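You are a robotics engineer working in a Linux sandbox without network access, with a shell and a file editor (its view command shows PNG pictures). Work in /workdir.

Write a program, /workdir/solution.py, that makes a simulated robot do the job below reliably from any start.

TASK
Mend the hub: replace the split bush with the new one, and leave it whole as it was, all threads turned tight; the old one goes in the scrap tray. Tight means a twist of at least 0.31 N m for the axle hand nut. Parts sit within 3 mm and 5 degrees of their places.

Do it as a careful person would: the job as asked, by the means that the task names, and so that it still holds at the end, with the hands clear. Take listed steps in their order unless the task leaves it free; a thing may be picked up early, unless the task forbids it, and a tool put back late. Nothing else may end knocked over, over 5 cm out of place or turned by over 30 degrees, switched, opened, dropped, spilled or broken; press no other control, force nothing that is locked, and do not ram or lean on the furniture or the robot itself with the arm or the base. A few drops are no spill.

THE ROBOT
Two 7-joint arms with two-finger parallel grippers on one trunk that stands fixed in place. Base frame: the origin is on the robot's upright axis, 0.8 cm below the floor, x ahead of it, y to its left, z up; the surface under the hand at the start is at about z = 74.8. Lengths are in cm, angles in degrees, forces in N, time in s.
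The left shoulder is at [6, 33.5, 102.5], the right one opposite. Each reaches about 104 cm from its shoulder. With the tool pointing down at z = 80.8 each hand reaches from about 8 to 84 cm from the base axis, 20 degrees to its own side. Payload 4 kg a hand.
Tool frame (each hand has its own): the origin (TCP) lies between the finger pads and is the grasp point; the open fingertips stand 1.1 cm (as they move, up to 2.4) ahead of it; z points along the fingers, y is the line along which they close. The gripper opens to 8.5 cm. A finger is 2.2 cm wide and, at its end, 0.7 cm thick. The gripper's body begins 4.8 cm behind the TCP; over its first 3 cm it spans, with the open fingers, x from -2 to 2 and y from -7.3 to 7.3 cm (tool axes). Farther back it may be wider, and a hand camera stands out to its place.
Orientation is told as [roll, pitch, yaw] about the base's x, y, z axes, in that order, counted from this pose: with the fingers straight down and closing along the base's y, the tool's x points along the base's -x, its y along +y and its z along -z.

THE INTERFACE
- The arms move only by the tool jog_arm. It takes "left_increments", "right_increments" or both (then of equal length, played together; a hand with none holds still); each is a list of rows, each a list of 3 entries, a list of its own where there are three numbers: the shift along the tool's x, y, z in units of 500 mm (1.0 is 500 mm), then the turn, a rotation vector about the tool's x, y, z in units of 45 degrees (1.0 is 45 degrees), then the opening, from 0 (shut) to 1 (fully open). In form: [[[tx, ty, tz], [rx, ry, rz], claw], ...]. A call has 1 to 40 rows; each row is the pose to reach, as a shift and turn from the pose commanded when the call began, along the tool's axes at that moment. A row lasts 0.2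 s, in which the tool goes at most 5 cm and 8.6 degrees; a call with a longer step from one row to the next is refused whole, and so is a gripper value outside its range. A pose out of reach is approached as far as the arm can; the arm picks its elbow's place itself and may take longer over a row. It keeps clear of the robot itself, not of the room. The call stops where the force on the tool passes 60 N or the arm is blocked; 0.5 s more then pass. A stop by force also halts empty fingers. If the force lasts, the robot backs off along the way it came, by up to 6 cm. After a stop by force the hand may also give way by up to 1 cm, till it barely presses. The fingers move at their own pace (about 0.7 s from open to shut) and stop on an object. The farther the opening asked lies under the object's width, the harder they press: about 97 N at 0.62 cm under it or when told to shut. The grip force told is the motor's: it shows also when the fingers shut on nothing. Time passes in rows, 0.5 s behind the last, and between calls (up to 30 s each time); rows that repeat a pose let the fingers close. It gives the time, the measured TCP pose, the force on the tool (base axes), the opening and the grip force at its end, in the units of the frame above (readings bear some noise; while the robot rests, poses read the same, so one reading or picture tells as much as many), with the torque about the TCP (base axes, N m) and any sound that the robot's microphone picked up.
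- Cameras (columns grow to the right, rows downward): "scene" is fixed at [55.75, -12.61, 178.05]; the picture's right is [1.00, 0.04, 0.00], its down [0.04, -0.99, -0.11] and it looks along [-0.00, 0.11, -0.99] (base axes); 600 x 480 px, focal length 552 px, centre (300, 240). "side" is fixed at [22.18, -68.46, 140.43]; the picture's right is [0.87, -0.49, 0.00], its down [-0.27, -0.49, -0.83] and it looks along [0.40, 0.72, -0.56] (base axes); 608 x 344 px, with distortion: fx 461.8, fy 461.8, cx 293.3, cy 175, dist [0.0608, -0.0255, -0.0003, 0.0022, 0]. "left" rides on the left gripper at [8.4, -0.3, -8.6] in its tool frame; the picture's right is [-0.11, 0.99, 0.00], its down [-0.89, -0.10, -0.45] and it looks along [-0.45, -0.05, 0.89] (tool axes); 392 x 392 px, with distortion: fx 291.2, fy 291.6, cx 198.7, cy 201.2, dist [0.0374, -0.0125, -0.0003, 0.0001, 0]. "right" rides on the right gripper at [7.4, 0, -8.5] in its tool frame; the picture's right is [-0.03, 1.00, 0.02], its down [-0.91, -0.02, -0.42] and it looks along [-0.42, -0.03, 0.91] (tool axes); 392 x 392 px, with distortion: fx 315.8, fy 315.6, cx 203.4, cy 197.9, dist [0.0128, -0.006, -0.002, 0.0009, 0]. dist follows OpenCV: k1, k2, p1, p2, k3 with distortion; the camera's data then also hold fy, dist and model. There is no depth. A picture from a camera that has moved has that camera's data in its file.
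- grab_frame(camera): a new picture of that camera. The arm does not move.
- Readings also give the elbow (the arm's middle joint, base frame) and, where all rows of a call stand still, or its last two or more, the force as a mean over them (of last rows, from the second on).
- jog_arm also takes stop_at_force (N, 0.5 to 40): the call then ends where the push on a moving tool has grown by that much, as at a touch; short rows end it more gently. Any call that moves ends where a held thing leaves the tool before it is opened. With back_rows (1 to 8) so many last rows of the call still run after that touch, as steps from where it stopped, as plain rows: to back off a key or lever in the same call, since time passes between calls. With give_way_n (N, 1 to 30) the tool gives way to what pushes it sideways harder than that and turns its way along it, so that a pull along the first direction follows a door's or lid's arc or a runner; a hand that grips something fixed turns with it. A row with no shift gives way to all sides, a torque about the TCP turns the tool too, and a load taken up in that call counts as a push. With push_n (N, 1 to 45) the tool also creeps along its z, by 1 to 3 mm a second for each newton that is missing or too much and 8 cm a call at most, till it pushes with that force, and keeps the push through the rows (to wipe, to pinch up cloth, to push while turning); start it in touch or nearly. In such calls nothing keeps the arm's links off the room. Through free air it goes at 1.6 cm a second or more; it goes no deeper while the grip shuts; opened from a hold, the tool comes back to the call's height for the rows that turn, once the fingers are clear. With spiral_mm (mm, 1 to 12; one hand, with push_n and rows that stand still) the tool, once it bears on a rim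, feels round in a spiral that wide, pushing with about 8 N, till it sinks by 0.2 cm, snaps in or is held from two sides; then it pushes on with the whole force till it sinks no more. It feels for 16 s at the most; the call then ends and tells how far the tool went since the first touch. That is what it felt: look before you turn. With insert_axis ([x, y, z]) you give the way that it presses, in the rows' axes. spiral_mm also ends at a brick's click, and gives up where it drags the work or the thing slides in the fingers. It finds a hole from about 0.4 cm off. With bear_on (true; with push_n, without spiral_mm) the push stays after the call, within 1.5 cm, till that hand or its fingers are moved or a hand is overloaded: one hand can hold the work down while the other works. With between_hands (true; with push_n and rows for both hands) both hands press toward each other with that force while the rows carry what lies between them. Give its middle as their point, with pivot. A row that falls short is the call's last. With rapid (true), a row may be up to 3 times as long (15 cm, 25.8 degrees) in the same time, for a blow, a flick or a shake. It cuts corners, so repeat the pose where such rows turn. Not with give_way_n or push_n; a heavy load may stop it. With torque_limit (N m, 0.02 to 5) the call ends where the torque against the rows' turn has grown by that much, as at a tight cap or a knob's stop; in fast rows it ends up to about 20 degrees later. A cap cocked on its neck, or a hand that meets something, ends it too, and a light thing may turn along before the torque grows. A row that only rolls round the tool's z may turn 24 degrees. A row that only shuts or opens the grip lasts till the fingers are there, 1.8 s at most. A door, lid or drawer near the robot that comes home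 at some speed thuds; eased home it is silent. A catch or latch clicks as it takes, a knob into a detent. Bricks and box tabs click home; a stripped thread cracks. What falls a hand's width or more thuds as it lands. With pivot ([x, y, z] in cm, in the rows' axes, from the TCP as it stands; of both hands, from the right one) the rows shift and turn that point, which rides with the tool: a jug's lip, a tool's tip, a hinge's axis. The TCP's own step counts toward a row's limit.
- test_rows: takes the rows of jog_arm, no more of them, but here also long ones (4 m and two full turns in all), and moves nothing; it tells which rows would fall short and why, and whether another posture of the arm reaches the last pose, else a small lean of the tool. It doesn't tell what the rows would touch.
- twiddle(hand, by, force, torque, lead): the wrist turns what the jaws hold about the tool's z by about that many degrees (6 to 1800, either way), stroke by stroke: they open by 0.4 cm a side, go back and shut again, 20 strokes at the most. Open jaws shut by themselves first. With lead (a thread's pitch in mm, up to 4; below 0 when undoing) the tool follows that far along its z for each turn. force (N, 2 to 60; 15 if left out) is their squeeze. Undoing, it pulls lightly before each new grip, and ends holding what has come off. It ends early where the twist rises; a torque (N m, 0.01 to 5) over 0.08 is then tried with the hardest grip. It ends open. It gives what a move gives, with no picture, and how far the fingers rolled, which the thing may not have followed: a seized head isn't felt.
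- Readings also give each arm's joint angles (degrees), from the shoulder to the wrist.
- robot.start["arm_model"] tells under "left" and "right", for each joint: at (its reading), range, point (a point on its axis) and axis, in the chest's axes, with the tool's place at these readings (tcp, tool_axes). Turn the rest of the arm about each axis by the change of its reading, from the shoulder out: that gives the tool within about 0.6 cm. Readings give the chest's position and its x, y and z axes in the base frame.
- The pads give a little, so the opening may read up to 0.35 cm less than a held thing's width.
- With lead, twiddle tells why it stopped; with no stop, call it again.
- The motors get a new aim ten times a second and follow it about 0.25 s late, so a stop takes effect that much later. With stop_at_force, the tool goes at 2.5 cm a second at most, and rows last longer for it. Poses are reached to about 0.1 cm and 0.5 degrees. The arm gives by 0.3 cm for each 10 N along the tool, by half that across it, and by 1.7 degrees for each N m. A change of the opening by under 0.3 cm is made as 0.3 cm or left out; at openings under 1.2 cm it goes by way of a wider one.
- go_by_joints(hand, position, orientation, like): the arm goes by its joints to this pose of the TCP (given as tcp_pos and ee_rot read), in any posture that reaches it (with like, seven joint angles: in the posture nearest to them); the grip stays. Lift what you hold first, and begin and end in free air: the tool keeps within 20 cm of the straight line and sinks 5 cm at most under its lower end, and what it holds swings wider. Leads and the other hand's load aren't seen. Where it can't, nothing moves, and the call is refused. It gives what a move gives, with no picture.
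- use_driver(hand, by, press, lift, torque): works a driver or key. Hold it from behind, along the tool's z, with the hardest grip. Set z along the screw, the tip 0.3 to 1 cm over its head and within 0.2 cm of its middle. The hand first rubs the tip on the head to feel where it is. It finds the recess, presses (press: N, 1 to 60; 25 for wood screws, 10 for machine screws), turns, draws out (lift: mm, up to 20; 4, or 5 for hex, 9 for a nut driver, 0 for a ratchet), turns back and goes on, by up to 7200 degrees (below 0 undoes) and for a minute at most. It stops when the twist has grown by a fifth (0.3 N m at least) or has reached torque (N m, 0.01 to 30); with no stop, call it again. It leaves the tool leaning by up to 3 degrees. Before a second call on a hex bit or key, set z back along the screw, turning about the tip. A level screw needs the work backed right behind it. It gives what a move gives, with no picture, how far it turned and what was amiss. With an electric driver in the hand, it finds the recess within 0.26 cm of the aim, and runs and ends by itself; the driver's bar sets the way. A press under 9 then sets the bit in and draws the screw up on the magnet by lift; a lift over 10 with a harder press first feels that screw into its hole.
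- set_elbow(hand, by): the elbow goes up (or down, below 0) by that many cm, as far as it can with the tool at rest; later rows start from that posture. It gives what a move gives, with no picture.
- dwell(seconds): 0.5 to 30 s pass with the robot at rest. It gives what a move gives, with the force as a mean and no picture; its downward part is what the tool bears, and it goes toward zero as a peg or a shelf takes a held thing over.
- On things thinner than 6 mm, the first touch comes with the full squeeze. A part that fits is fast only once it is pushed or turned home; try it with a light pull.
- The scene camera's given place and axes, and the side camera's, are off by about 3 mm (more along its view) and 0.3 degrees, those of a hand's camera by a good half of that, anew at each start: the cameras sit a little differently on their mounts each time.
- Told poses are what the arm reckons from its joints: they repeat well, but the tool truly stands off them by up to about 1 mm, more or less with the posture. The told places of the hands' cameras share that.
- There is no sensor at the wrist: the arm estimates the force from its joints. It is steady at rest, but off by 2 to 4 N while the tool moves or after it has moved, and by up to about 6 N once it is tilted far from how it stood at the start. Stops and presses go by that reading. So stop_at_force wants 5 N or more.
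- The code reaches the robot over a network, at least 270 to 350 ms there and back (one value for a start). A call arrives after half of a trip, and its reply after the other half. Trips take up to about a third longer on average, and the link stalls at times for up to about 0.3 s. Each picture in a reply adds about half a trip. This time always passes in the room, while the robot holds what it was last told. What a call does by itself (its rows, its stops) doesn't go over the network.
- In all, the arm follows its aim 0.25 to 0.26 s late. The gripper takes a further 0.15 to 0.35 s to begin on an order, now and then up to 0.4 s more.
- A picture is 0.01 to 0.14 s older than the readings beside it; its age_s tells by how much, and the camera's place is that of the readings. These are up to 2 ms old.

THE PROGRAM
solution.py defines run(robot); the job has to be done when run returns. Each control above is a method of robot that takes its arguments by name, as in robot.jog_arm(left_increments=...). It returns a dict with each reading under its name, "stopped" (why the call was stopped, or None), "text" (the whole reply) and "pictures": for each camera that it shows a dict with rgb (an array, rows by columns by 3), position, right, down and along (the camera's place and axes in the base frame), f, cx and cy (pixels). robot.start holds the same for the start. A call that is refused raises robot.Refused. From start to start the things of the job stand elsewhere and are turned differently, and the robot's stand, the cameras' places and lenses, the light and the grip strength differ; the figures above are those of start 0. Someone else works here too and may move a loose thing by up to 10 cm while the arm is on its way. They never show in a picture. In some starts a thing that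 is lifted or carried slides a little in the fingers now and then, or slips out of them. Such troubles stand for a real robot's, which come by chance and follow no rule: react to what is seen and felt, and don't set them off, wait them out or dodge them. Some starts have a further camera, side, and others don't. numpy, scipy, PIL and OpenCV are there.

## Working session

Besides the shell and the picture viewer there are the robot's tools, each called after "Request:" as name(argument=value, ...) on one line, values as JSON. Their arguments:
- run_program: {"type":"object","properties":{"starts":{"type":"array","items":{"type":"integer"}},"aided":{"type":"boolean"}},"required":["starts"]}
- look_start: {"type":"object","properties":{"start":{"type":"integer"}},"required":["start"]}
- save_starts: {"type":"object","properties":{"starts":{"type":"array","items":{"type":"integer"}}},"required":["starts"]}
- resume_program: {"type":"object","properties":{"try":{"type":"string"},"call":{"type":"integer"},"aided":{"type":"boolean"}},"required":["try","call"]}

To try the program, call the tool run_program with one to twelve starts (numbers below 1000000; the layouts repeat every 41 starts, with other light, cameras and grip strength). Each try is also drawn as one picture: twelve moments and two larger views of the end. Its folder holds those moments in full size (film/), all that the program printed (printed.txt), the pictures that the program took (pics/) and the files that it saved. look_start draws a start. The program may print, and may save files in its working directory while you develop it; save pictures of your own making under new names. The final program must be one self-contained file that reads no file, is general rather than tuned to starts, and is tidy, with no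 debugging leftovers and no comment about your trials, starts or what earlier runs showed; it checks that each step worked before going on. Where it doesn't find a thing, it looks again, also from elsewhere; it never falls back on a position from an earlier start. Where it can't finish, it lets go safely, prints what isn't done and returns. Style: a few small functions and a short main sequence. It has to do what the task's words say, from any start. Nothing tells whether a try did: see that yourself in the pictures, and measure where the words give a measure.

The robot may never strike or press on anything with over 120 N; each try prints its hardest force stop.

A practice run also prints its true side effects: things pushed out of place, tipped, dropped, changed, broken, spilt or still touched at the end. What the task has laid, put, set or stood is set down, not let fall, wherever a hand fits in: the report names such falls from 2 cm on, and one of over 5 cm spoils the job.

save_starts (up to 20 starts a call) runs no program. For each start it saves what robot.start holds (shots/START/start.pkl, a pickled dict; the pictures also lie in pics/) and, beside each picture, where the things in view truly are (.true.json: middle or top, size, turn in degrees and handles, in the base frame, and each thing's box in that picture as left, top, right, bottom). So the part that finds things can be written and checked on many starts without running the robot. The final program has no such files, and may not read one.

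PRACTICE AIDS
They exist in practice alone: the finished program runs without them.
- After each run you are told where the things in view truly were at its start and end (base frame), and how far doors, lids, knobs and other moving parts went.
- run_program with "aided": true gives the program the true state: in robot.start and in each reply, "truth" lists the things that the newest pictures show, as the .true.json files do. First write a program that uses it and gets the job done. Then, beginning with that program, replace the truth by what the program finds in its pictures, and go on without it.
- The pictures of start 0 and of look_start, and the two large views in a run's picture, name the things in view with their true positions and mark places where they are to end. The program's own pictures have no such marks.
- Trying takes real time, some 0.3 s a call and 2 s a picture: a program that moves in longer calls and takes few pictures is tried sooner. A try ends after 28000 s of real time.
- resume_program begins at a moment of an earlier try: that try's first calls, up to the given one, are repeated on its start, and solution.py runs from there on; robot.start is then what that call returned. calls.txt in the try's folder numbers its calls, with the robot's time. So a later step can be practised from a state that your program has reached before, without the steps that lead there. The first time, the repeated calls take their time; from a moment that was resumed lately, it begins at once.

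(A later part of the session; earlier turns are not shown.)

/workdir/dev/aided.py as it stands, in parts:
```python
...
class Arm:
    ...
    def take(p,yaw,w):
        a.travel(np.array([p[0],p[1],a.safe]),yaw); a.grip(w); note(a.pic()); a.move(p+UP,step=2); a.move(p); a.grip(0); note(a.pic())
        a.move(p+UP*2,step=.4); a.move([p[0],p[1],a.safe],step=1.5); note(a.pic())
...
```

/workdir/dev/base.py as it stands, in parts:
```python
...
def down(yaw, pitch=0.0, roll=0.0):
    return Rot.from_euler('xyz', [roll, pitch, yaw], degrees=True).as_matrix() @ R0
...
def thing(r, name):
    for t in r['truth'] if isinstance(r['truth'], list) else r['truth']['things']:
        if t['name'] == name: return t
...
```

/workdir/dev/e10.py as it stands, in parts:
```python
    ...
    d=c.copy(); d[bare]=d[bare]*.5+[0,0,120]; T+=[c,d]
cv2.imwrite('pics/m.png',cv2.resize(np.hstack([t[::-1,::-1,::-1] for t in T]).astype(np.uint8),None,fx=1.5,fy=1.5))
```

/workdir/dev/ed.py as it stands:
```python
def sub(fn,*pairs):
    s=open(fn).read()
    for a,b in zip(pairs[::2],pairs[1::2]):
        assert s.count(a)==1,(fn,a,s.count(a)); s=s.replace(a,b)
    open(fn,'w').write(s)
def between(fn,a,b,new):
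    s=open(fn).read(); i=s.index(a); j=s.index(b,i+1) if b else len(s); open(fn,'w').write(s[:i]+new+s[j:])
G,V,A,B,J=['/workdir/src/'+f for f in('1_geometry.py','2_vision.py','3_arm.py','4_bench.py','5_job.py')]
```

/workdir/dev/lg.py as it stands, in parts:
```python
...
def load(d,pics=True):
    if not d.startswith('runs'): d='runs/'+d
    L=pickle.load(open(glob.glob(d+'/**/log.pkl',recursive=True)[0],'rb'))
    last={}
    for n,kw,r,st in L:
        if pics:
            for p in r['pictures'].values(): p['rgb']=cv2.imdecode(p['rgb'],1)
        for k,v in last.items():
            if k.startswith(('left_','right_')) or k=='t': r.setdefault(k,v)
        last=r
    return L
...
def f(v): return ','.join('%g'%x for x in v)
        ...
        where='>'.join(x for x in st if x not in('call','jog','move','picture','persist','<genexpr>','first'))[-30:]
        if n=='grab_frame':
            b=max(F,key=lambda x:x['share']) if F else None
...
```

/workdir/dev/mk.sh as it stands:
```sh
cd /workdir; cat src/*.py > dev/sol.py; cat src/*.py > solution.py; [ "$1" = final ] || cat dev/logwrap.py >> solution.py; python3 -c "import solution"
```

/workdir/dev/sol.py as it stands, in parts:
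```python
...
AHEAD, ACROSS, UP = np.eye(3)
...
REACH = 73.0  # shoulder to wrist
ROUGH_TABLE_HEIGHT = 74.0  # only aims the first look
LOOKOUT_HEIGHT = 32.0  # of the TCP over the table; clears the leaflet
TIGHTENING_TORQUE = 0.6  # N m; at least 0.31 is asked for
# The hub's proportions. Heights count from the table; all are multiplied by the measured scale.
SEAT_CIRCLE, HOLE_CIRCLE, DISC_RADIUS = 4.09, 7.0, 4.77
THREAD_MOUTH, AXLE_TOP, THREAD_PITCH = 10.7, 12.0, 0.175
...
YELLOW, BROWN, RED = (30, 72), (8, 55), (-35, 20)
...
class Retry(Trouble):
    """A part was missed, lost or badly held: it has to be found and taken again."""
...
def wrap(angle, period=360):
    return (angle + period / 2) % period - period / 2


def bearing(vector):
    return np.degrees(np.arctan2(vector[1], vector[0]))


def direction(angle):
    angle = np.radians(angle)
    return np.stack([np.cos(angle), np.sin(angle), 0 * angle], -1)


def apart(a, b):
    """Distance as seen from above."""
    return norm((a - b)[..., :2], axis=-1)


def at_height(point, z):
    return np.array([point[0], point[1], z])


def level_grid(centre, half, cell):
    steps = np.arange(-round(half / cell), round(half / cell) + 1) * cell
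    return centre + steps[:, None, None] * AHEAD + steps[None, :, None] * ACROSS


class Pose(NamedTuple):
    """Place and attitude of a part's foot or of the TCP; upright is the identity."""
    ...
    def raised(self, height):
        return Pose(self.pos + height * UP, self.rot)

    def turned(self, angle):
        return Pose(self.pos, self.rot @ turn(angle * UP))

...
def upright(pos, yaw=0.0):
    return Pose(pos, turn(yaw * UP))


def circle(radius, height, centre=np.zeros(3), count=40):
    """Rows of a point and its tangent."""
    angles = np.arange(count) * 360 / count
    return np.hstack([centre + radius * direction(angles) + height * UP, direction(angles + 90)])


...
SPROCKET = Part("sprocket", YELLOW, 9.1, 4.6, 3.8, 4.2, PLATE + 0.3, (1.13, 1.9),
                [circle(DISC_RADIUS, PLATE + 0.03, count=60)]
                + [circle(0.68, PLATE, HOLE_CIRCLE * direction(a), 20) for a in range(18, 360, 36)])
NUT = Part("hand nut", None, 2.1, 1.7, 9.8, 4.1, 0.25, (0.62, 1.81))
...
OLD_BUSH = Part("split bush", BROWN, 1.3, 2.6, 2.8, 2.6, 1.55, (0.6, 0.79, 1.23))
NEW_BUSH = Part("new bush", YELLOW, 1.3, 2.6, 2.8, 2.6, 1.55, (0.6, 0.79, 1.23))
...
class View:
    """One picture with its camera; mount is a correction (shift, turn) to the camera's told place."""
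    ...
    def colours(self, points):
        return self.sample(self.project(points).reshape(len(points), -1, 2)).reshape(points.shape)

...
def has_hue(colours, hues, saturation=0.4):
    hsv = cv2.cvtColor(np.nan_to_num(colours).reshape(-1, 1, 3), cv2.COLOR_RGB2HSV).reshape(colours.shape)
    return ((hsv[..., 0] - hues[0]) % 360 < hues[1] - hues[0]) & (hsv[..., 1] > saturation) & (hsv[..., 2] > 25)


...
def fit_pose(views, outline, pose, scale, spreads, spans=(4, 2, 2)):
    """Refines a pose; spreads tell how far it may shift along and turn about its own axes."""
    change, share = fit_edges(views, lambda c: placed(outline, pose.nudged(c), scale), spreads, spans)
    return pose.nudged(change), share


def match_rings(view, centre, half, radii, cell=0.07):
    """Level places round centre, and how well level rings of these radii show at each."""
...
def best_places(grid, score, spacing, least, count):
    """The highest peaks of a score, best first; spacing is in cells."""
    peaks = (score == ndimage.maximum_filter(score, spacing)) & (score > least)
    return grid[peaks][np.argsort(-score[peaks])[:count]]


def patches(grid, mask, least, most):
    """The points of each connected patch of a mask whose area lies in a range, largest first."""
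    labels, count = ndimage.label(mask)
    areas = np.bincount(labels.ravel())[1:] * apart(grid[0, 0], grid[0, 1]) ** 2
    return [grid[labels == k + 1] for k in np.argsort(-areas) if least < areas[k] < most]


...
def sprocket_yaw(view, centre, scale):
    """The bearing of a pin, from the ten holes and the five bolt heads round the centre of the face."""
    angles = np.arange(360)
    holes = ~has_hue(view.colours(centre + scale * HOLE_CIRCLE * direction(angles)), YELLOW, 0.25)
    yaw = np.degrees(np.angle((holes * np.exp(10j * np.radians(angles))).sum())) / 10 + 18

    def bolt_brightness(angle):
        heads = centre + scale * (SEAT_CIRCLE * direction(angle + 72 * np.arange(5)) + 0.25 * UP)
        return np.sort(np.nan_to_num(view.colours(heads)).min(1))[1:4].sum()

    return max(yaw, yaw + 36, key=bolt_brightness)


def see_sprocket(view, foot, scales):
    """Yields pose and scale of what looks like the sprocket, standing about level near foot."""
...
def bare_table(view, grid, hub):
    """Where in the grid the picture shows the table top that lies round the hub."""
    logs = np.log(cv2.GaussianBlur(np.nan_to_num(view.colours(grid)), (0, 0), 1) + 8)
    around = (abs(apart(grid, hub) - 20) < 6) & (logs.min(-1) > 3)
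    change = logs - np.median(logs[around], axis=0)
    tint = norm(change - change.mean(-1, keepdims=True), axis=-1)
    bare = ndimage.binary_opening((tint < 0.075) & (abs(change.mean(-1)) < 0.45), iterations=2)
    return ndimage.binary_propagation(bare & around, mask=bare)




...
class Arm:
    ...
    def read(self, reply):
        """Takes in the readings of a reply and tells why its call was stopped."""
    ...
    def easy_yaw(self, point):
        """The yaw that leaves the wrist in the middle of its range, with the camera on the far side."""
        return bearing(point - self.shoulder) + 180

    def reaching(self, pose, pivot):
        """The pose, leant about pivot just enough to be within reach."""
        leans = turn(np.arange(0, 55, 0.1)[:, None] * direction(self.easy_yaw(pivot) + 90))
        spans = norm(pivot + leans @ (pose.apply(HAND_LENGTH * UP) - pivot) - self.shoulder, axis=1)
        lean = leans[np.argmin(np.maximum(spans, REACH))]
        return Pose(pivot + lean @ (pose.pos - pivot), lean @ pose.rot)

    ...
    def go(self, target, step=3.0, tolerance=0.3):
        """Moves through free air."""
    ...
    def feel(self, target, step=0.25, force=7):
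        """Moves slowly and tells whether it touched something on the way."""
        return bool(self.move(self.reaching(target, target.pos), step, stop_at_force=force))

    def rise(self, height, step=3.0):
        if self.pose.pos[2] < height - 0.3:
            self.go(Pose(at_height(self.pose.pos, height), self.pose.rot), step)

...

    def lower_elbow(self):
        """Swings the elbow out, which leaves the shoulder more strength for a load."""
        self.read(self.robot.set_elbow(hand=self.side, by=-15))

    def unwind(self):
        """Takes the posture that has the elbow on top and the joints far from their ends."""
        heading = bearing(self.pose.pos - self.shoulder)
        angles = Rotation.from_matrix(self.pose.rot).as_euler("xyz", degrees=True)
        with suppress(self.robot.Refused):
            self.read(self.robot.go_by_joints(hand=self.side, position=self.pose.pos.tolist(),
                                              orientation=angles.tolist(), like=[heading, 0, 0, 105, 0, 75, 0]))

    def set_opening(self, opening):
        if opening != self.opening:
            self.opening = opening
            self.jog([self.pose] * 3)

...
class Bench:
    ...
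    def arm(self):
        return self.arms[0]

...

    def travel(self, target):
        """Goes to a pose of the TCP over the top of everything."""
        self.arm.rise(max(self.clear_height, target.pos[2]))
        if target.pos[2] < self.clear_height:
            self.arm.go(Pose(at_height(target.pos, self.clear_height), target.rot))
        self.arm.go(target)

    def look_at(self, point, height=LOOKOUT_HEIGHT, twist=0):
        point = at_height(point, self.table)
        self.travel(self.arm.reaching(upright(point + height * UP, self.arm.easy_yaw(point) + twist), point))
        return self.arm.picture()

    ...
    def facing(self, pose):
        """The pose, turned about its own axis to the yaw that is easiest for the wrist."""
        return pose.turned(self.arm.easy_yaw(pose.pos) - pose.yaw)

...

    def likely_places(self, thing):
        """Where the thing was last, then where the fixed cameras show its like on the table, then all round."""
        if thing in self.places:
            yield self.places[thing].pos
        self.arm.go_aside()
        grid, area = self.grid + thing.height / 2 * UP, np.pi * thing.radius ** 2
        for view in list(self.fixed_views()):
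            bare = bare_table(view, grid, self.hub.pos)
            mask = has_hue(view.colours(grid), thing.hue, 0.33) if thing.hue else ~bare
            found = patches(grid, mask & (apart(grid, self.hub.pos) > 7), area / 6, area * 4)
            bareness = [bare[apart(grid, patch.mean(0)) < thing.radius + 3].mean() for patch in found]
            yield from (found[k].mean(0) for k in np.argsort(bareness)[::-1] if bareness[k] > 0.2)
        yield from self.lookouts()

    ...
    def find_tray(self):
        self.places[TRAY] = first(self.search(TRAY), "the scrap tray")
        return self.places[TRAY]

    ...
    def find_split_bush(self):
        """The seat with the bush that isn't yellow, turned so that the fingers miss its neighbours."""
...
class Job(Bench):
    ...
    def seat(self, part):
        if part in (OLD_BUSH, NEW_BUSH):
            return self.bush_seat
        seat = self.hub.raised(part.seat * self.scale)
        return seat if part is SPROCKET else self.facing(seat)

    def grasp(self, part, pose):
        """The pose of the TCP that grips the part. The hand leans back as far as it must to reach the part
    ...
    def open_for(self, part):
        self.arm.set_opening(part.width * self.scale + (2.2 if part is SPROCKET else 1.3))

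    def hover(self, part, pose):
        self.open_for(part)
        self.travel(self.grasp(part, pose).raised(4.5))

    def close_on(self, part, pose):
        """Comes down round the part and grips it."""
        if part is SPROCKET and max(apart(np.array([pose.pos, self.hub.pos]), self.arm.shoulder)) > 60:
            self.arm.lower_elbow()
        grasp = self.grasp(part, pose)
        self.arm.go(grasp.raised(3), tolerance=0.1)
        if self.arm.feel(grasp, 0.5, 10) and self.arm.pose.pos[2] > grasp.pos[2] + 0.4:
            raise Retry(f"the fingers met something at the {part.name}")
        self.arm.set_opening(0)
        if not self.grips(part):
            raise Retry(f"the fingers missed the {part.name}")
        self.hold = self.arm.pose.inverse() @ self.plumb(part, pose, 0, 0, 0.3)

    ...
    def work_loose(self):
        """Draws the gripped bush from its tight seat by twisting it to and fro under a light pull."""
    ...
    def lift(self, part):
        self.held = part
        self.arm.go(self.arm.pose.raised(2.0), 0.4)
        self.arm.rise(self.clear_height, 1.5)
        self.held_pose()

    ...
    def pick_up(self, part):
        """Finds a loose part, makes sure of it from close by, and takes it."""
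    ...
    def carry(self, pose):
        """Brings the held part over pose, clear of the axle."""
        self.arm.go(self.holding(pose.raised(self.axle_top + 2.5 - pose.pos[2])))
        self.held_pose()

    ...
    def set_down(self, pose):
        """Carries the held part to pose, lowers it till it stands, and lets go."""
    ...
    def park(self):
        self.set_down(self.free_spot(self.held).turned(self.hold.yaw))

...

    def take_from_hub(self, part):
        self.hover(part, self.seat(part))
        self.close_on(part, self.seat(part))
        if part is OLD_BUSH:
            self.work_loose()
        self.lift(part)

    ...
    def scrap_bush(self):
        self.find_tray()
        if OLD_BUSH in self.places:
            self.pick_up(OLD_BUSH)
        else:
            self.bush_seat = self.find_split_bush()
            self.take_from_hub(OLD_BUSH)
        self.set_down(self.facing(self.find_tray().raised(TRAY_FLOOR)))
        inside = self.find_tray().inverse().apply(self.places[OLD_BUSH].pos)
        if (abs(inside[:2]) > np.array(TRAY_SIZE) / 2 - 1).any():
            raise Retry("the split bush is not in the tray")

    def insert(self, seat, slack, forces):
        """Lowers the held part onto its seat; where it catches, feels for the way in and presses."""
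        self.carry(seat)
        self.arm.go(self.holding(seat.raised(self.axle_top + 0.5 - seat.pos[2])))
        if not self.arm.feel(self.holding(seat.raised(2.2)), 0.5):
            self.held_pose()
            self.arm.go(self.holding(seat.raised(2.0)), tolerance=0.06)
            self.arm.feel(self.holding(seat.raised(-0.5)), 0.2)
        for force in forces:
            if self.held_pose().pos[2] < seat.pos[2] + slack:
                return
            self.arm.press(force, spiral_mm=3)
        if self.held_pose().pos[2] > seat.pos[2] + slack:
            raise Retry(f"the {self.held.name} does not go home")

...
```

```bash
cd /workdir && python3 - <<'E'
import sys; sys.path.insert(0,'dev')
from ed import *
sub(G,'LOOKOUT_HEIGHT = 32.0','LOOKOUT_HEIGHT = 34.0','ROUGH_TABLE_HEIGHT =','EASY_POSTURE = [-15, 0, 15, 100, 0, 75, 0]  # elbow on top, all joints far from their ends\nROUGH_TABLE_HEIGHT =')
sub(V,'''    angles = np.arange(360)
    holes = ~has_hue(view.colours(centre + scale * HOLE_CIRCLE * direction(angles)), YELLOW, 0.25)
    yaw = np.degrees(np.angle((holes * np.exp(10j * np.radians(angles))).sum())) / 10 + 18
''','''    grid, score = match_rings(view, centre, scale * HOLE_CIRCLE + 0.7, [scale * HOLE_RADIUS])
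    holes = best_places(grid, score * (apart(grid, centre) > scale * HOLE_CIRCLE - 0.7), 40, 0, 7)
    yaw = bearing(direction(10 * bearing((holes - centre).T)).sum(0)) / 10 + 18
''',
'''    change = logs - np.median(logs[around], axis=0)
    tint = norm(change - change.mean(-1, keepdims=True), axis=-1)
    bare = ndimage.binary_opening((tint < 0.075) & (abs(change.mean(-1)) < 0.45), iterations=2)
''','''
    def alike(change):
        return (norm(change - change.mean(-1, keepdims=True), axis=-1) < 0.075) & (abs(change.mean(-1)) < 0.45)

    commonest = max((logs[around][alike(logs[around] - colour)] for colour in logs[around][::40]), key=len)
    bare = ndimage.binary_opening(alike(logs - np.median(commonest, axis=0)), iterations=2)
''')
sub(G,'SEAT_CIRCLE, HOLE_CIRCLE, DISC_RADIUS = 4.09, 7.0, 4.77','SEAT_CIRCLE, HOLE_CIRCLE, HOLE_RADIUS, DISC_RADIUS = 4.09, 7.0, 0.68, 4.77','circle(0.68,','circle(HOLE_RADIUS,')
between(A,'    def lower_elbow','    def set_opening','''    def lower_elbow(self):
        """Swings the elbow aside from its highest place, which leaves the shoulder more strength for a load."""
        for rise in (30, -12):
            self.read(self.robot.set_elbow(hand=self.side, by=rise))

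    def unwind(self):
        angles = Rotation.from_matrix(self.pose.rot).as_euler("xyz", degrees=True)
        with suppress(self.robot.Refused):
            self.read(self.robot.go_by_joints(hand=self.side, position=self.pose.pos.tolist(),
                                              orientation=angles.tolist(), like=EASY_POSTURE))

''')
sub(B,'''        self.travel(self.arm.reaching(upright(point + height * UP, self.arm.easy_yaw(point) + twist), point))
''','''        pose = self.arm.reaching(upright(point + height * UP, self.arm.easy_yaw(point) + twist), point)
        self.travel(pose.at_height(self.table + height))
''','self.arm.go(Pose(at_height(target.pos, self.clear_height), target.rot))','self.arm.go(target.at_height(self.clear_height))')
sub(G,'''    def turned(self, angle):''','''    def at_height(self, z):
        return Pose(at_height(self.pos, z), self.rot)

    def turned(self, angle):''')
sub(A,'self.go(Pose(at_height(self.pose.pos, height), self.pose.rot), step)','self.go(self.pose.at_height(height), step)')
sub(J,'''        self.open_for(part)
        self.travel(self.grasp(part, pose).raised(4.5))
''','''        self.open_for(part)
        if part is SPROCKET:  # high up the wrist is well bent, so it doesn't flip as the elbow swings
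            self.travel(self.grasp(part, pose).at_height(self.table + LOOKOUT_HEIGHT))
            self.arm.lower_elbow()
        self.travel(self.grasp(part, pose).raised(4.5))
''','''        if part is SPROCKET and max(apart(np.array([pose.pos, self.hub.pos]), self.arm.shoulder)) > 60:
            self.arm.lower_elbow()
''','','pose.raised(self.axle_top + 2.5 - pose.pos[2])','pose.at_height(self.axle_top + 2.5)','seat.raised(self.axle_top + 0.5 - seat.pos[2])','seat.at_height(self.axle_top + 0.5)')
E
sh dev/mk.sh
cat > dev/e11.py <<'E'
import sys; sys.path.insert(0,'dev')
from lg import *
from sol import *
from multiprocessing import Pool
def one(d):
    L=load(d); out=[]; Jf=L[-1][2]['job']
    for i,(n,kw,r,st) in enumerate(L):
        if kw.get('camera') not in('left','right') or 'look_at' not in st: continue
        T=[t for t in r['truth'] if t['name']=='pinned sprocket']
        if not T: continue
        t=T[0]; foot=np.array([*t['centre'][:2],t['centre'][2]-2.3*Jf['scale']]); tcp=np.array(r[kw['camera']+'_tcp_pos'])
        if apart(foot,tcp)>14 or tcp[2]-foot[2]<20: continue
        v=View(r['pictures'][kw['camera']],Jf['mount']); s=Jf['scale']
        got=[(Pose(v.eye+(p.pos-v.eye)*s/z,p.rot)) for p,z in see_sprocket(v,at_height(foot,Jf['table']),s*np.arange(.96,1.26,.02))]
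        if not got: out.append(f"{i}:MISS d{apart(foot,tcp):.0f}"); continue
        p=got[0]; sh=fit_pose([v],SPROCKET.outline,p,s,[.1]*6)[1]
        out.append(f"{i}:{norm(p.pos-foot):.1f}/{wrap(p.yaw-t['yaw']+90,72):.0f}/{sh:.2f}")
    return d[5:]+' '+' '.join(out)
if __name__=='__main__':
    print('\n'.join(Pool().map(one,sorted(sum((glob.glob('runs/'+a+'_*') for a in sys.argv[1:]),[])))))
E
nproc; python3 dev/e11.py 018 011
cat > dev/e12.py <<'E'
import sys; sys.path.insert(0,'dev')
from lg import *
from sol import *
T=[]
for d in sorted(sum((glob.glob('runs/'+a+'_*') for a in sys.argv[1:]),[])):
    L=load(d); S=View(L[0][2]['pictures']['scene']); middle=S.eye+S.axes[:,2]*(74-S.eye[2])/S.axes[2,2]; G=level_grid(middle,60,.5)
    I=[i for i,(n,kw,r,st) in enumerate(L) if 'likely_places' in st and 'pick_up' in st and n=='grab_frame'][:2]
    for i in I:
        r=L[i][2]; v=View(list(r['pictures'].values())[0]); hub=r['job']['hub'][0]; thing=NEW_BUSH
        grid,area=G+thing.height/2*UP,np.pi*thing.radius**2
        bare=bare_table(v,grid,hub); c=np.nan_to_num(v.colours(grid)); mask=has_hue(c,thing.hue,.33)
        print(d[9:],i,[(f(p.mean(0).round(0)[:2]),float(b)) for p in patches(grid,mask&(apart(grid,hub)>7),area/6,area*4) if (b:=bare[apart(grid,p.mean(0))<thing.radius+3].mean().round(2))>.1])
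        c[bare]=c[bare]*.5+[0,0,120]; t=np.ascontiguousarray(c[::-1,::-1,::-1]).astype(np.uint8); cv2.putText(t,d[14:],(3,14),0,.5,(255,0,255),1); T.append(t)
T+=[T[0]*0]*(-len(T)%6)
cv2.imwrite('pics/m.png',np.vstack([np.hstack(T[k:k+6]) for k in range(0,len(T),6)]))
E
python3 dev/e12.py 018
```

```text
2
011_start1 15:0.1/-0/0.84 18:0.1/-0/0.85 145:0.1/0/0.94 177:0.1/0/1.00
011_start29 15:0.1/-0/0.84 18:0.1/-0/0.85 172:0.1/0/1.00
018_start10 19:0.2/0/0.85 22:0.1/0/0.85 221:0.2/0/1.00
018_start12 19:0.2/0/0.85 22:0.2/0/0.87 224:0.2/-0/1.00 267:0.2/-0/1.00 310:0.2/0/1.00 350:0.2/0/1.00 394:0.2/0/1.00 438:0.2/-0/1.00
018_start13 19:0.1/0/0.79 22:0.1/0/0.81 203:0.2/-0/0.93
018_start15 20:0.1/-0/0.87 23:0.1/-0/0.85 223:0.1/-0/0.99 267:0.0/1/1.00 316:0.1/-0/0.99
018_start2 19:0.2/-0/0.84 22:0.2/-0/0.84 218:0.2/-0/1.00
018_start22 19:0.1/0/0.85 22:0.1/-0/0.85
018_start3 20:0.1/0/0.77 23:0.1/0/0.74 206:0.2/-0/0.79
018_start5 19:0.1/0/0.83 22:0.1/0/0.83 219:0.2/0/1.00
018_start6 19:0.1/-0/0.81 22:0.1/-0/0.86 220:0.1/-0/1.00
018_start7 19:0.1/-0/0.86 22:0.1/-0/0.86 219:0.1/-0/1.00
018_start8 19:0.1/0/0.86 22:0.1/0/0.87 201:0.1/1/1.00
018_start9 19:0.2/0/0.85 22:0.2/0/0.84 200:0.2/0/0.97 218:0.2/0/0.96
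start10 185 [('90,37', 0.21), ('56,23', 0.54)]
start10 186 [('56,22', 0.34), ('90,38', 0.19), ('67,30', 0.35), ('73,29', 0.27), ('75,25', 0.37)]
start12 191 [('67,-5', 0.78), ('86,9', 0.11), ('83,14', 0.32)]
start12 192 [('67,-5', 0.61), ('72,18', 0.26), ('67,18', 0.34), ('82,16', 0.28)]
start13 167 [('114,2', 0.16), ('56,10', 0.77), ('88,12', 0.28), ('85,18', 0.47), ('110,10', 0.26), ('109,14', 0.19)]
start13 168 [('121,-2', 0.24), ('56,11', 0.58), ('85,20', 0.31), ('68,3', 0.45), ('73,1', 0.43), ('75,-3', 0.35)]
start15 189 [('90,16', 0.19), ('52,-5', 0.74)]
start15 190 [('92,11', 0.21), ('91,18', 0.13), ('68,-30', 0.15), ('124,1', 0.22), ('66,-3', 0.44), ('125,-11', 0.71)]
start2 175 [('97,10', 0.22), ('57,-2', 0.81)]
start2 176 [('56,-3', 0.73), ('75,-19', 0.35), ('70,-20', 0.37), ('101,-41', 0.23)]
start22 153 [('76,-23', 0.22), ('40,-10', 0.81)]
start22 154 [('40,-10', 0.61)]
start3 170 [('92,4', 0.15), ('52,-19', 0.63)]
start3 171 [('52,-18', 0.54), ('61,-19', 0.45)]
start5 186 [('86,9', 0.19), ('71,-14', 0.53)]
start5 187 [('71,-14', 0.39), ('67,5', 0.13), ('87,11', 0.19)]
start6 187 [('77,1', 0.15), ('39,-7', 0.68), ('60,-10', 0.2)]
start6 188 [('40,-5', 0.69)]
start7 173 [('40,-11', 0.76), ('88,-3', 0.24)]
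start7 174 [('40,-13', 0.5), ('63,-22', 0.11)]
start8 167 [('83,6', 0.12), ('62,-4', 0.8)]
start8 168 [('84,8', 0.14), ('61,-35', 0.29), ('62,-3', 0.65), ('64,-13', 0.45)]
start9 167 [('89,31', 0.15), ('54,-10', 0.18), ('52,4', 0.8), ('52,5', 0.8)]
start9 168 [('52,4', 0.55), ('72,9', 0.15), ('90,34', 0.22)]
```

View /workdir/pics/m.png

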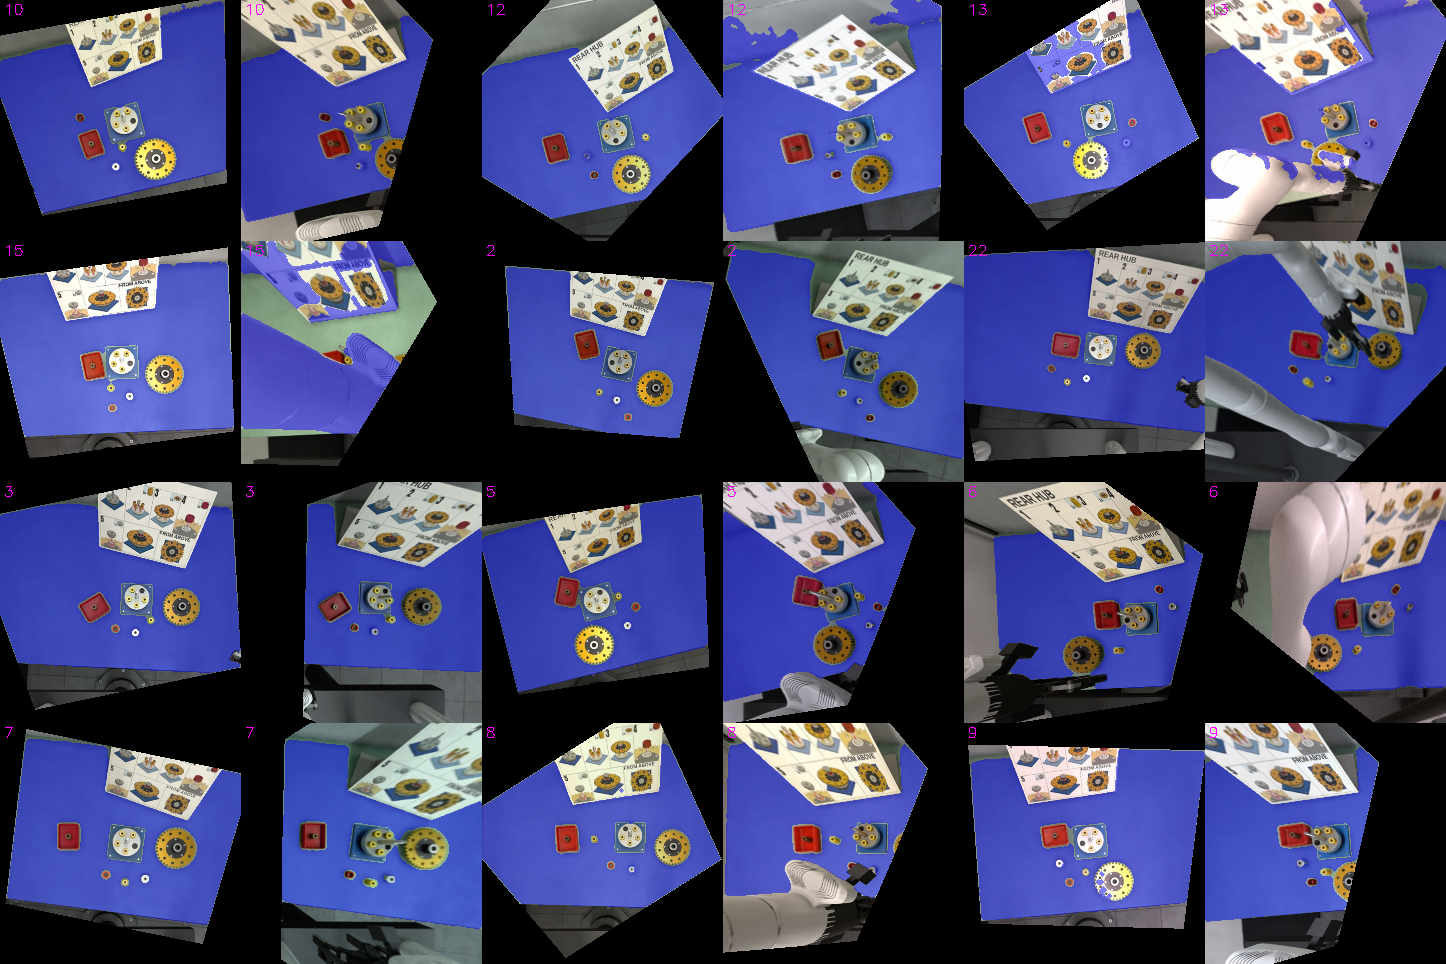

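```bash
cd /workdir; python3 dev/slides.py 018; python3 dev/lg.py 018_start9 209 232 | cut -c1-150; python3 - <<'E'
import sys; sys.path.insert(0,'dev')
from ed import *
between(B,'    def travel','    def look_at','''    def travel(self, target):
        """Goes to a pose of the TCP: up, across, and feeling its way down."""
        height = max(self.clear_height, self.arm.pose.pos[2], target.pos[2])
        self.arm.rise(height)
        self.arm.go(target.at_height(height))
        if height > target.pos[2] + 0.5 and self.arm.feel(target, 1.0, 12):
            raise Retry("something is in the hand's way")

''')
sub(B,'mask & (apart(grid, self.hub.pos) > 7), area','mask & (abs(apart(grid, self.hub.pos) - 29) < 22), area','bareness[k] > 0.2)','bareness[k] > 0.25)')
between(J,'    def take_from_hub','        self.set_down(self.facing(self.find_tray','''    def take(self, part):
        """Takes a part off the hub, or from where it has got to since."""
        if part in self.places:
            return self.pick_up(part)
        self.hover(part, self.seat(part))
        self.close_on(part, self.seat(part))
        if part is OLD_BUSH:
            self.work_loose()
        self.lift(part)

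    def remove(self, part):
        self.take(part)
        self.park()

    def scrap_bush(self):
        self.find_tray()
        self.bush_seat = self.bush_seat or self.find_split_bush()
        self.take(OLD_BUSH)
''')
E
sh dev/mk.sh
```

```text
018_start10 211 new bush fit dt=28 d=-0,-0,0.2 tilt 0
018_start12 293 sprocket insert dt=54 d=-0.3,-0.1,0.4 tilt 0
018_start15 178 split bush set_do dt=15 d=0,0,0.2 tilt 0; 282 sprocket insert dt=16 d=-0.1,-0.1,-0.5 tilt 1
018_start2 164 split bush set_do dt=22 d=-0.1,-0.2,0.3 tilt 15
018_start22 83 spacer carry dt=9 d=-0,0.1,0.2 tilt 0
018_start6 87 hand nut carry dt=11 d=0,0.2,-0 tilt 0
018_start9 66 hand nut carry dt=11 d=0.1,-0.1,-0.1 tilt 1; 211 DROP sprocket in rise h=14 dhub=23 dt=4 ->[([47.1, -10.1, 76.1], 0)]
== 018_start9 left scale 1.020 table 73.77
209 fit>pick_up>close_on>plumb PIC le 46.88,-9.69,73.71 ln 0.1,0.2 sh 0.75
210 637 fit>pick_up>lift>go 46.42,-9.29,81 R -0.1,40,133.9 F 3.8,-0.7,-4 w 4.47  
211 638 fit>pick_up>lift>rise>go 46.46,-9.28,87.33 R -0.4,39.9,133.6 F 2.8,-0.6,-0.3 w 1.77 the held thing left the tool; the commanded p 
212 640 stand_by 46.47,-9.31,87.29 R -0.4,39.9,133.6 F 2.8,-0.4,-0.9 w 0.0  
213 641 stand_by>let_go>set_opening 46.47,-9.31,87.3 R -0.4,39.9,133.6 F 3.1,-0.4,-0.8 w 1.27  
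214 646 and_by>let_go>go_aside>rise>go 46.42,-9.28,106.11 R -0.3,40,133.6 F 2.5,-2.1,0.1 w 1.27  
215 651 stand_by>let_go>go_aside>go 32.96,46.73,106.05 R -0.2,0.1,-153.8 F 1.8,-0.4,-0.2 w 1.27  
216 655 stand_by>unwind 32.97,46.78,106.07 R -0.3,0.2,-153.9 F 2.4,-0.9,1.2 w 1.27  
217 660 ck_up>search>look_at>travel>go 46.96,-9.79,105.86 R 0.2,-0.1,134 F 2,-1.3,0.9 w 1.27  
218 fit>pick_up>search>look_at PIC le 47.07,-9.87,73.74 ln -0.2,0.4 sh 0.96
219 663 _up>hover>open_for>set_opening 46.95,-9.74,105.89 R 0.2,-0.1,134 F 2,-1.1,0.2 w 6.47  
220 666 fit>pick_up>hover>travel>go 46.64,-9.41,93.63 R 0.6,40.1,134 F 1.4,-1.2,-0.3 w 6.47  
221 667 fit>pick_up>hover>travel>go 46.69,-9.38,83.49 R 0.7,40.1,134.1 F 1.7,-1.2,-1 w 6.47  
222 fit>pick_up PIC le 47.09,-9.97,73.8 ln -0.2,-0.1 sh 0.81
223 670 t>pick_up>close_on>lower_elbow by=-15 46.76,-9.34,83.46 R 0.7,40.1,134.3 F 3.7,-1,-1.6 w 6.47  
224 672 fit>pick_up>close_on>go 46.57,-9.43,82.15 R -0.2,40,133.2 F 3.5,0.3,-1.7 w 6.47  
225 674 fit>pick_up>close_on>feel 46.64,-9.46,79.13 R 0.3,40.3,134.1 F 3,-0.3,-0.6 w 6.47  
226 676 t>pick_up>close_on>set_opening 46.65,-9.45,79.14 R 0.3,40.3,134.1 F 4,-0.2,-0.8 w 4.47  
227 fit>pick_up>close_on>plumb PIC le 47.13,-9.97,73.8 ln -0.4,-0.1 sh 0.73
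228 679 fit>pick_up>lift>go 46.66,-9.49,81.15 R 0.3,40.3,134.1 F 3.9,0,-4.6 w 4.47  
229 682 fit>pick_up>lift>rise>go 46.68,-9.48,93.51 R 0.3,40.3,134.1 F 3.1,0,-3.2 w 4.47  
230 t>pick_up>lift>held_pose>plumb PIC le 47.15,-9.98,88.15 ln -0.2,0.1 sh 0.75
231 685 fit>insert>carry>go 66.39,2.31,93.86 R 0.2,40.2,151.4 F 3.3,-0.5,-3.4 w 4.47  
232 t>insert>carry>held_pose>plumb PIC le 67.02,1.99,88.56 ln -0.1,0.1 sh 0.74
```

Request:
run_program(starts=[12,14,15,16,17,18,19,20,21,22,23,4], aided=true)

```text
start 12: the program ran to its end; ended at 1052 s after 315 calls; force stops 0; side effects: none; picture: runs/019_start12/film.png
truly, at the start (base frame, cm): bush middle [66.9, -4.6, 75.1], turned -167.0 degrees; pinned sprocket middle [68.5, 10.3, 80.0], turned -78.0 degrees; axle spacer middle [68.5, 10.4, 83.0], turned -78.0 degrees; axle hand nut middle [68.5, 10.4, 84.7], turned 158.0 degrees; cush scrap top [60.9, 40.1, 74.2], turned -75.0 degrees; scrap tray middle [60.9, 40.1, 75.2], turned -75.0 degrees
truly, at the end (base frame, cm): bush middle [64.5, 9.5, 78.0], turned 125.0 degrees; bush middle [68.1, 6.3, 78.0], turned -78.0 degrees; bush middle [72.3, 8.8, 78.0], turned -78.0 degrees; bush middle [71.3, 13.5, 78.0], turned -78.0 degrees; bush middle [66.5, 14.0, 78.0], turned -78.0 degrees; pinned sprocket middle [68.6, 10.3, 80.0], turned -78.0 degrees; axle spacer middle [68.6, 10.4, 83.0], turned -78.0 degrees; axle hand nut middle [68.5, 10.4, 84.5], turned -67.0 degrees; split bush middle [61.0, 40.3, 75.5], turned -61.0 degrees; cush scrap top [60.9, 40.1, 74.2], turned -75.0 degrees
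The hub is mended.
cpu 13 calls 316 presses [146, 191]

start 14: the program ran to its end; ended at 1133 s after 322 calls; force stops 0; side effects: none; picture: runs/019_start14/film.png
truly, at the start (base frame, cm): bush middle [48.1, 18.5, 75.4], turned -131.0 degrees; pinned sprocket middle [63.4, 13.7, 80.0], turned -78.0 degrees; axle spacer middle [63.4, 13.8, 82.9], turned -78.0 degrees; axle hand nut middle [63.4, 13.8, 84.4], turned -78.0 degrees; cush scrap top [65.5, 28.8, 74.5], turned -55.0 degrees; scrap tray middle [65.5, 28.8, 75.5], turned -55.0 degrees
truly, at the end (base frame, cm): bush middle [63.0, 9.9, 78.1], turned -78.0 degrees; bush middle [67.0, 12.2, 78.1], turned -78.0 degrees; bush middle [66.1, 16.7, 78.1], turned -78.0 degrees; bush middle [61.4, 17.2, 78.1], turned -78.0 degrees; pinned sprocket middle [63.5, 13.7, 80.0], turned -78.0 degrees; axle spacer middle [63.4, 13.8, 82.9], turned -87.0 degrees; axle hand nut middle [63.4, 13.8, 84.4], turned 113.0 degrees; split bush middle [65.6, 28.8, 75.7], turned -75.0 degrees; cush scrap top [65.5, 28.8, 74.5], turned -55.0 degrees
The hub is mended.
cpu 14 calls 323 presses [146, 191, 194]

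start 15: the program ran to its end; ended at 1181 s after 369 calls; force stops 0; side effects: none; picture: runs/019_start15/film.png
truly, at the start (base frame, cm): bush middle [52.8, -5.9, 75.5], turned 146.0 degrees; pinned sprocket middle [65.6, -11.4, 80.3], turned -87.0 degrees; axle spacer middle [65.6, -11.3, 83.3], turned -87.0 degrees; axle hand nut middle [65.6, -11.3, 85.2], turned -155.0 degrees; cush scrap top [63.5, 2.8, 74.6], turned -78.0 degrees; scrap tray middle [63.5, 2.8, 75.7], turned -78.0 degrees
truly, at the end (base frame, cm): bush middle [64.5, -15.3, 78.3], turned 168.0 degrees; pinned sprocket middle [65.6, -11.4, 80.3], turned -87.0 degrees; axle spacer middle [65.6, -11.3, 83.3], turned -28.0 degrees; axle hand nut middle [65.6, -11.3, 84.8], turned 32.0 degrees; split bush middle [63.4, 2.9, 75.9], turned -108.0 degrees; cush scrap top [63.5, 2.8, 74.6], turned -78.0 degrees
  @ 92 Trying again: the part slipped out of the fingers.
  @ 306 Trying again: the part slipped out of the fingers.
The hub is mended.
cpu 15 calls 370 presses [169, 213]

start 16: the program ran to its end; ended at 1192 s after 333 calls; force stops 0; side effects: none; picture: runs/019_start16/film.png
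truly, at the start (base frame, cm): bush middle [39.3, 20.7, 74.5], turned -135.0 degrees; pinned sprocket middle [62.9, 6.5, 79.7], turned -77.0 degrees; axle spacer middle [62.9, 6.6, 83.0], turned -77.0 degrees; axle hand nut middle [62.9, 6.6, 84.8], turned -140.0 degrees; cush scrap top [55.6, 34.7, 73.5], turned -78.0 degrees; scrap tray middle [55.6, 34.7, 74.5], turned -78.0 degrees
truly, at the end (base frame, cm): bush middle [67.0, 4.8, 77.6], turned -77.0 degrees; bush middle [65.8, 9.9, 77.6], turned -77.0 degrees; pinned sprocket middle [62.9, 6.4, 79.7], turned -78.0 degrees; axle spacer middle [63.0, 6.6, 83.0], turned -47.0 degrees; axle hand nut middle [62.9, 6.6, 84.7], turned -27.0 degrees; split bush middle [55.9, 34.8, 74.9], turned -38.0 degrees; cush scrap top [55.6, 34.7, 73.5], turned -78.0 degrees
The hub is mended.
cpu 13 calls 334 presses [160, 205, 236]

start 17: the program ran to its end; ended at 1223 s after 341 calls; force stops 0; side effects: none; picture: runs/019_start17/film.png
truly, at the start (base frame, cm): bush middle [66.5, 0.8, 74.6], turned 18.0 degrees; pinned sprocket middle [65.5, -11.9, 79.7], turned -79.0 degrees; axle spacer middle [65.5, -11.8, 83.0], turned -79.0 degrees; axle hand nut middle [65.5, -11.8, 84.6], turned -79.0 degrees; cush scrap top [49.7, 6.7, 73.6], turned 76.0 degrees; scrap tray middle [49.7, 6.7, 74.6], turned 76.0 degrees
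truly, at the end (base frame, cm): bush middle [63.5, -7.9, 77.6], turned 69.0 degrees; pinned sprocket middle [65.6, -11.9, 79.7], turned -79.0 degrees; axle spacer middle [65.6, -11.8, 82.9], turned -109.0 degrees; axle hand nut middle [65.5, -11.8, 84.6], turned -153.0 degrees; split bush middle [49.8, 6.8, 75.0], turned 3.0 degrees; cush scrap top [49.7, 6.7, 73.6], turned 76.0 degrees
The hub is mended.
cpu 14 calls 342 presses [164, 210]

start 18: the program ran to its end; ended at 1088 s after 323 calls; force stops 0; side effects: none; picture: runs/019_start18/film.png
truly, at the start (base frame, cm): bush middle [77.1, 33.8, 75.3], turned 127.0 degrees; pinned sprocket middle [64.2, 31.8, 80.3], turned -77.0 degrees; axle spacer middle [64.2, 31.9, 83.3], turned -77.0 degrees; axle hand nut middle [64.2, 31.9, 85.1], turned -95.0 degrees; cush scrap top [57.4, 62.4, 74.4], turned -82.0 degrees
truly, at the end (base frame, cm): bush middle [60.1, 30.9, 78.2], turned -76.0 degrees; bush middle [63.9, 27.7, 78.2], turned -169.0 degrees; bush middle [68.1, 30.3, 78.2], turned -76.0 degrees; bush middle [66.9, 35.1, 78.2], turned -77.0 degrees; bush middle [62.0, 35.5, 78.2], turned -77.0 degrees; pinned sprocket middle [64.3, 31.8, 80.2], turned -76.0 degrees; axle spacer middle [64.2, 31.9, 83.3], turned -74.0 degrees; axle hand nut middle [64.2, 31.9, 84.9], turned -56.0 degrees; split bush middle [57.4, 62.4, 75.7], turned -111.0 degrees; cush scrap top [57.4, 62.4, 74.4], turned -82.0 degrees; scrap tray middle [57.4, 62.4, 75.4], turned -82.0 degrees
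The hub is mended.
cpu 13 calls 324 presses [151, 196]

start 19: the program ran to its end; ended at 1002 s after 332 calls; force stops 0; side effects: none; picture: runs/019_start19/film.png
truly, at the start (base frame, cm): bush middle [57.4, -13.4, 75.6], turned -71.0 degrees; pinned sprocket middle [70.6, -9.6, 80.6], turned -90.0 degrees; axle spacer middle [70.6, -9.5, 83.7], turned -90.0 degrees; axle hand nut middle [70.6, -9.5, 85.4], turned -90.0 degrees; cush scrap top [56.8, 5.2, 74.6], turned 56.0 degrees; scrap tray middle [56.8, 5.2, 75.6], turned 56.0 degrees
truly, at the end (base frame, cm): bush middle [66.3, -9.5, 78.5], turned -90.0 degrees; bush middle [69.3, -13.6, 78.5], turned -90.0 degrees; bush middle [56.2, -16.1, 75.5], turned 29.0 degrees; bush middle [74.1, -7.0, 78.5], turned -90.0 degrees; bush middle [69.3, -5.4, 78.5], turned -90.0 degrees; pinned sprocket middle [60.9, -31.4, 76.6], turned -108.0 degrees; axle spacer middle [47.3, -17.8, 74.9], turned -89.0 degrees; axle hand nut middle [49.3, -7.4, 75.1], turned 57.0 degrees; split bush middle [56.9, 5.3, 75.9], turned -178.0 degrees; cush scrap top [56.8, 5.2, 74.6], turned 56.0 degrees
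  @ 204 Trying again: the part slipped out of the fingers.
  @ 331 Stopped: the new bush is nowhere to be seen. Not done: fit the new bush, fit the sprocket, fit the spacer, fit the hand nut, tighten the hand nut.
cpu 10 calls 333 presses [169]

start 20: the program ran to its end; ended at 1086 s after 312 calls; force stops 0; side effects: none; picture: runs/019_start20/film.png
truly, at the start (base frame, cm): bush middle [56.8, -26.4, 75.3], turned -72.0 degrees; pinned sprocket middle [68.6, -20.7, 79.8], turned -101.0 degrees; axle spacer middle [68.6, -20.6, 82.5], turned -101.0 degrees; axle hand nut middle [68.6, -20.6, 84.0], turned 52.0 degrees; cush scrap top [74.2, 7.6, 74.5], turned -98.0 degrees
truly, at the end (base frame, cm): bush middle [64.9, -19.9, 77.9], turned -101.0 degrees; bush middle [66.8, -23.9, 77.9], turned -70.0 degrees; bush middle [71.2, -23.4, 77.9], turned -101.0 degrees; bush middle [72.1, -19.1, 77.9], turned -101.0 degrees; bush middle [68.2, -16.9, 77.9], turned -101.0 degrees; pinned sprocket middle [68.6, -20.7, 79.8], turned -102.0 degrees; axle spacer middle [68.7, -20.6, 82.5], turned -97.0 degrees; axle hand nut middle [68.6, -20.6, 84.0], turned -170.0 degrees; split bush middle [74.3, 7.6, 75.7], turned -114.0 degrees; cush scrap top [74.2, 7.6, 74.5], turned -98.0 degrees
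The hub is mended.
cpu 13 calls 313 presses [144, 187]

start 21: the program ran to its end; ended at 1117 s after 329 calls; force stops 0; side effects: none; picture: runs/019_start21/film.png
truly, at the start (base frame, cm): bush middle [47.9, -13.0, 76.2], turned -39.0 degrees; pinned sprocket middle [64.4, -23.6, 80.9], turned -101.0 degrees; axle spacer middle [64.4, -23.5, 83.9], turned -101.0 degrees; axle hand nut middle [64.4, -23.5, 85.8], turned -31.0 degrees; cush scrap top [68.6, 5.9, 75.3], turned -110.0 degrees; scrap tray middle [68.6, 5.9, 76.3], turned -110.0 degrees
truly, at the end (base frame, cm): bush middle [60.4, -22.8, 79.0], turned -102.0 degrees; bush middle [62.4, -27.1, 79.0], turned -101.0 degrees; bush middle [67.2, -26.5, 79.0], turned -101.0 degrees; bush middle [68.1, -21.8, 79.0], turned -168.0 degrees; bush middle [63.8, -19.5, 79.0], turned -102.0 degrees; pinned sprocket middle [64.4, -23.7, 80.9], turned -100.0 degrees; axle spacer middle [64.3, -23.6, 83.9], turned -90.0 degrees; axle hand nut middle [64.4, -23.5, 85.4], turned 76.0 degrees; split bush middle [68.6, 5.8, 76.6], turned 67.0 degrees; cush scrap top [68.6, 5.9, 75.3], turned -110.0 degrees
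  @ 235 Trying again: the part slipped out of the fingers.
The hub is mended.
cpu 13 calls 330 presses [138, 182]

start 22: the program ran to its end; ended at 1015 s after 320 calls; force stops 0; side effects: none; picture: runs/019_start22/film.png
truly, at the start (base frame, cm): bush middle [40.1, -10.3, 75.6], turned 160.0 degrees; pinned sprocket middle [56.6, -27.0, 80.0], turned -97.0 degrees; axle spacer middle [56.6, -26.9, 82.8], turned -97.0 degrees; axle hand nut middle [56.6, -26.9, 84.4], turned -105.0 degrees; cush scrap top [58.2, -9.7, 74.8], turned -9.0 degrees; scrap tray middle [58.2, -9.7, 75.9], turned -9.0 degrees; rear hub leaflet middle [78.3, -43.4, 87.9], turned -102.0 degrees
truly, at the end (base frame, cm): bush middle [55.9, -23.1, 78.2], turned 69.0 degrees; pinned sprocket middle [56.6, -27.0, 80.0], turned -97.0 degrees; axle spacer middle [56.6, -26.9, 82.8], turned -65.0 degrees; axle hand nut middle [56.6, -26.9, 84.2], turned 66.0 degrees; split bush middle [58.5, -9.5, 76.0], turned -15.0 degrees; cush scrap top [58.3, -9.7, 74.8], turned -9.0 degrees
The hub is mended.
cpu 13 calls 321 presses [133, 177, 180]

start 23: the program ran to its end; ended at 666 s after 216 calls; force stops 0; side effects: none; picture: runs/019_start23/film.png
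truly, at the start (base frame, cm): bush middle [74.1, -7.6, 74.4], turned -37.0 degrees; pinned sprocket middle [64.3, -13.9, 79.2], turned -94.0 degrees; axle spacer middle [64.3, -13.8, 82.1], turned -94.0 degrees; axle hand nut middle [64.3, -13.8, 84.0], turned -110.0 degrees; cush scrap top [63.5, 8.4, 73.5], turned 100.0 degrees; scrap tray middle [63.5, 8.4, 74.6], turned 100.0 degrees
truly, at the end (base frame, cm): bush middle [60.3, -13.4, 77.2], turned -94.0 degrees; bush middle [62.8, -17.5, 77.2], turned -94.0 degrees; bush middle [67.4, -16.4, 77.2], turned -94.0 degrees; bush middle [74.1, -7.6, 74.4], turned -37.0 degrees; bush middle [63.4, -9.8, 77.2], turned -94.0 degrees; pinned sprocket middle [45.3, -0.9, 75.4], turned -73.0 degrees; axle spacer middle [55.1, -29.5, 73.9], turned -108.0 degrees; axle hand nut middle [48.1, -21.4, 74.0], turned 64.0 degrees; split bush middle [63.7, 8.6, 74.8], turned 68.0 degrees; cush scrap top [63.5, 8.5, 73.5], turned 100.0 degrees
  @ 179 Trying again: the arm did not get where it was sent: stopped in row 21 (right hand): the arm was blocked; the commanded pose is now the measured one.
  @ 186 Trying again: the arm did not get where it was sent: stopped in row 21 (right hand): the arm was blocked (hand on something outside); the commanded pose is now the measured one.
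  @ 193 Trying again: the arm did not get where it was sent: stopped in row 21 (right hand): the arm was blocked (hand on something outside); the commanded pose is now the measured one.
  @ 200 Trying again: the arm did not get where it was sent: stopped in row 21 (right hand): the arm was blocked (hand on something outside); the commanded pose is now the measured one.
  @ 207 Trying again: the arm did not get where it was sent: stopped in row 21 (right hand): the arm was blocked; the commanded pose is now the measured one.
  @ 214 Trying again: the arm did not get where it was sent: stopped in row 21 (right hand): the arm was blocked (hand on something outside); the commanded pose is now the measured one.
  @ 214 Stopped: it went wrong too often. Not done: fit the new bush, fit the sprocket, fit the spacer, fit the hand nut, tighten the hand nut.
cpu 7 calls 217 presses [156]

start 4: the program ran to its end; ended at 1173 s after 337 calls; force stops 0; side effects: none; picture: runs/019_start4/film.png
truly, at the start (base frame, cm): bush middle [74.4, 31.5, 74.8], turned -153.0 degrees; pinned sprocket middle [61.4, 28.1, 79.3], turned -75.0 degrees; axle spacer middle [61.4, 28.2, 82.1], turned -75.0 degrees; axle hand nut middle [61.4, 28.2, 83.7], turned -162.0 degrees; cush scrap top [52.7, 56.8, 73.9], turned -71.0 degrees; scrap tray middle [52.7, 56.8, 75.0], turned -71.0 degrees
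truly, at the end (base frame, cm): bush middle [61.2, 24.4, 77.4], turned -86.0 degrees; bush middle [65.0, 26.8, 77.4], turned -75.0 degrees; bush middle [63.8, 31.2, 77.4], turned -75.0 degrees; bush middle [59.3, 31.5, 77.4], turned -75.0 degrees; pinned sprocket middle [61.4, 28.2, 79.3], turned -75.0 degrees; axle spacer middle [61.4, 28.3, 82.1], turned -45.0 degrees; axle hand nut middle [61.4, 28.2, 83.5], turned 151.0 degrees; split bush middle [52.8, 57.0, 75.2], turned -114.0 degrees; cush scrap top [52.7, 56.8, 73.9], turned -71.0 degrees; scrap tray middle [52.7, 56.8, 75.0], turned -71.0 degrees
The hub is mended.
cpu 13 calls 338 presses [162, 211]
```

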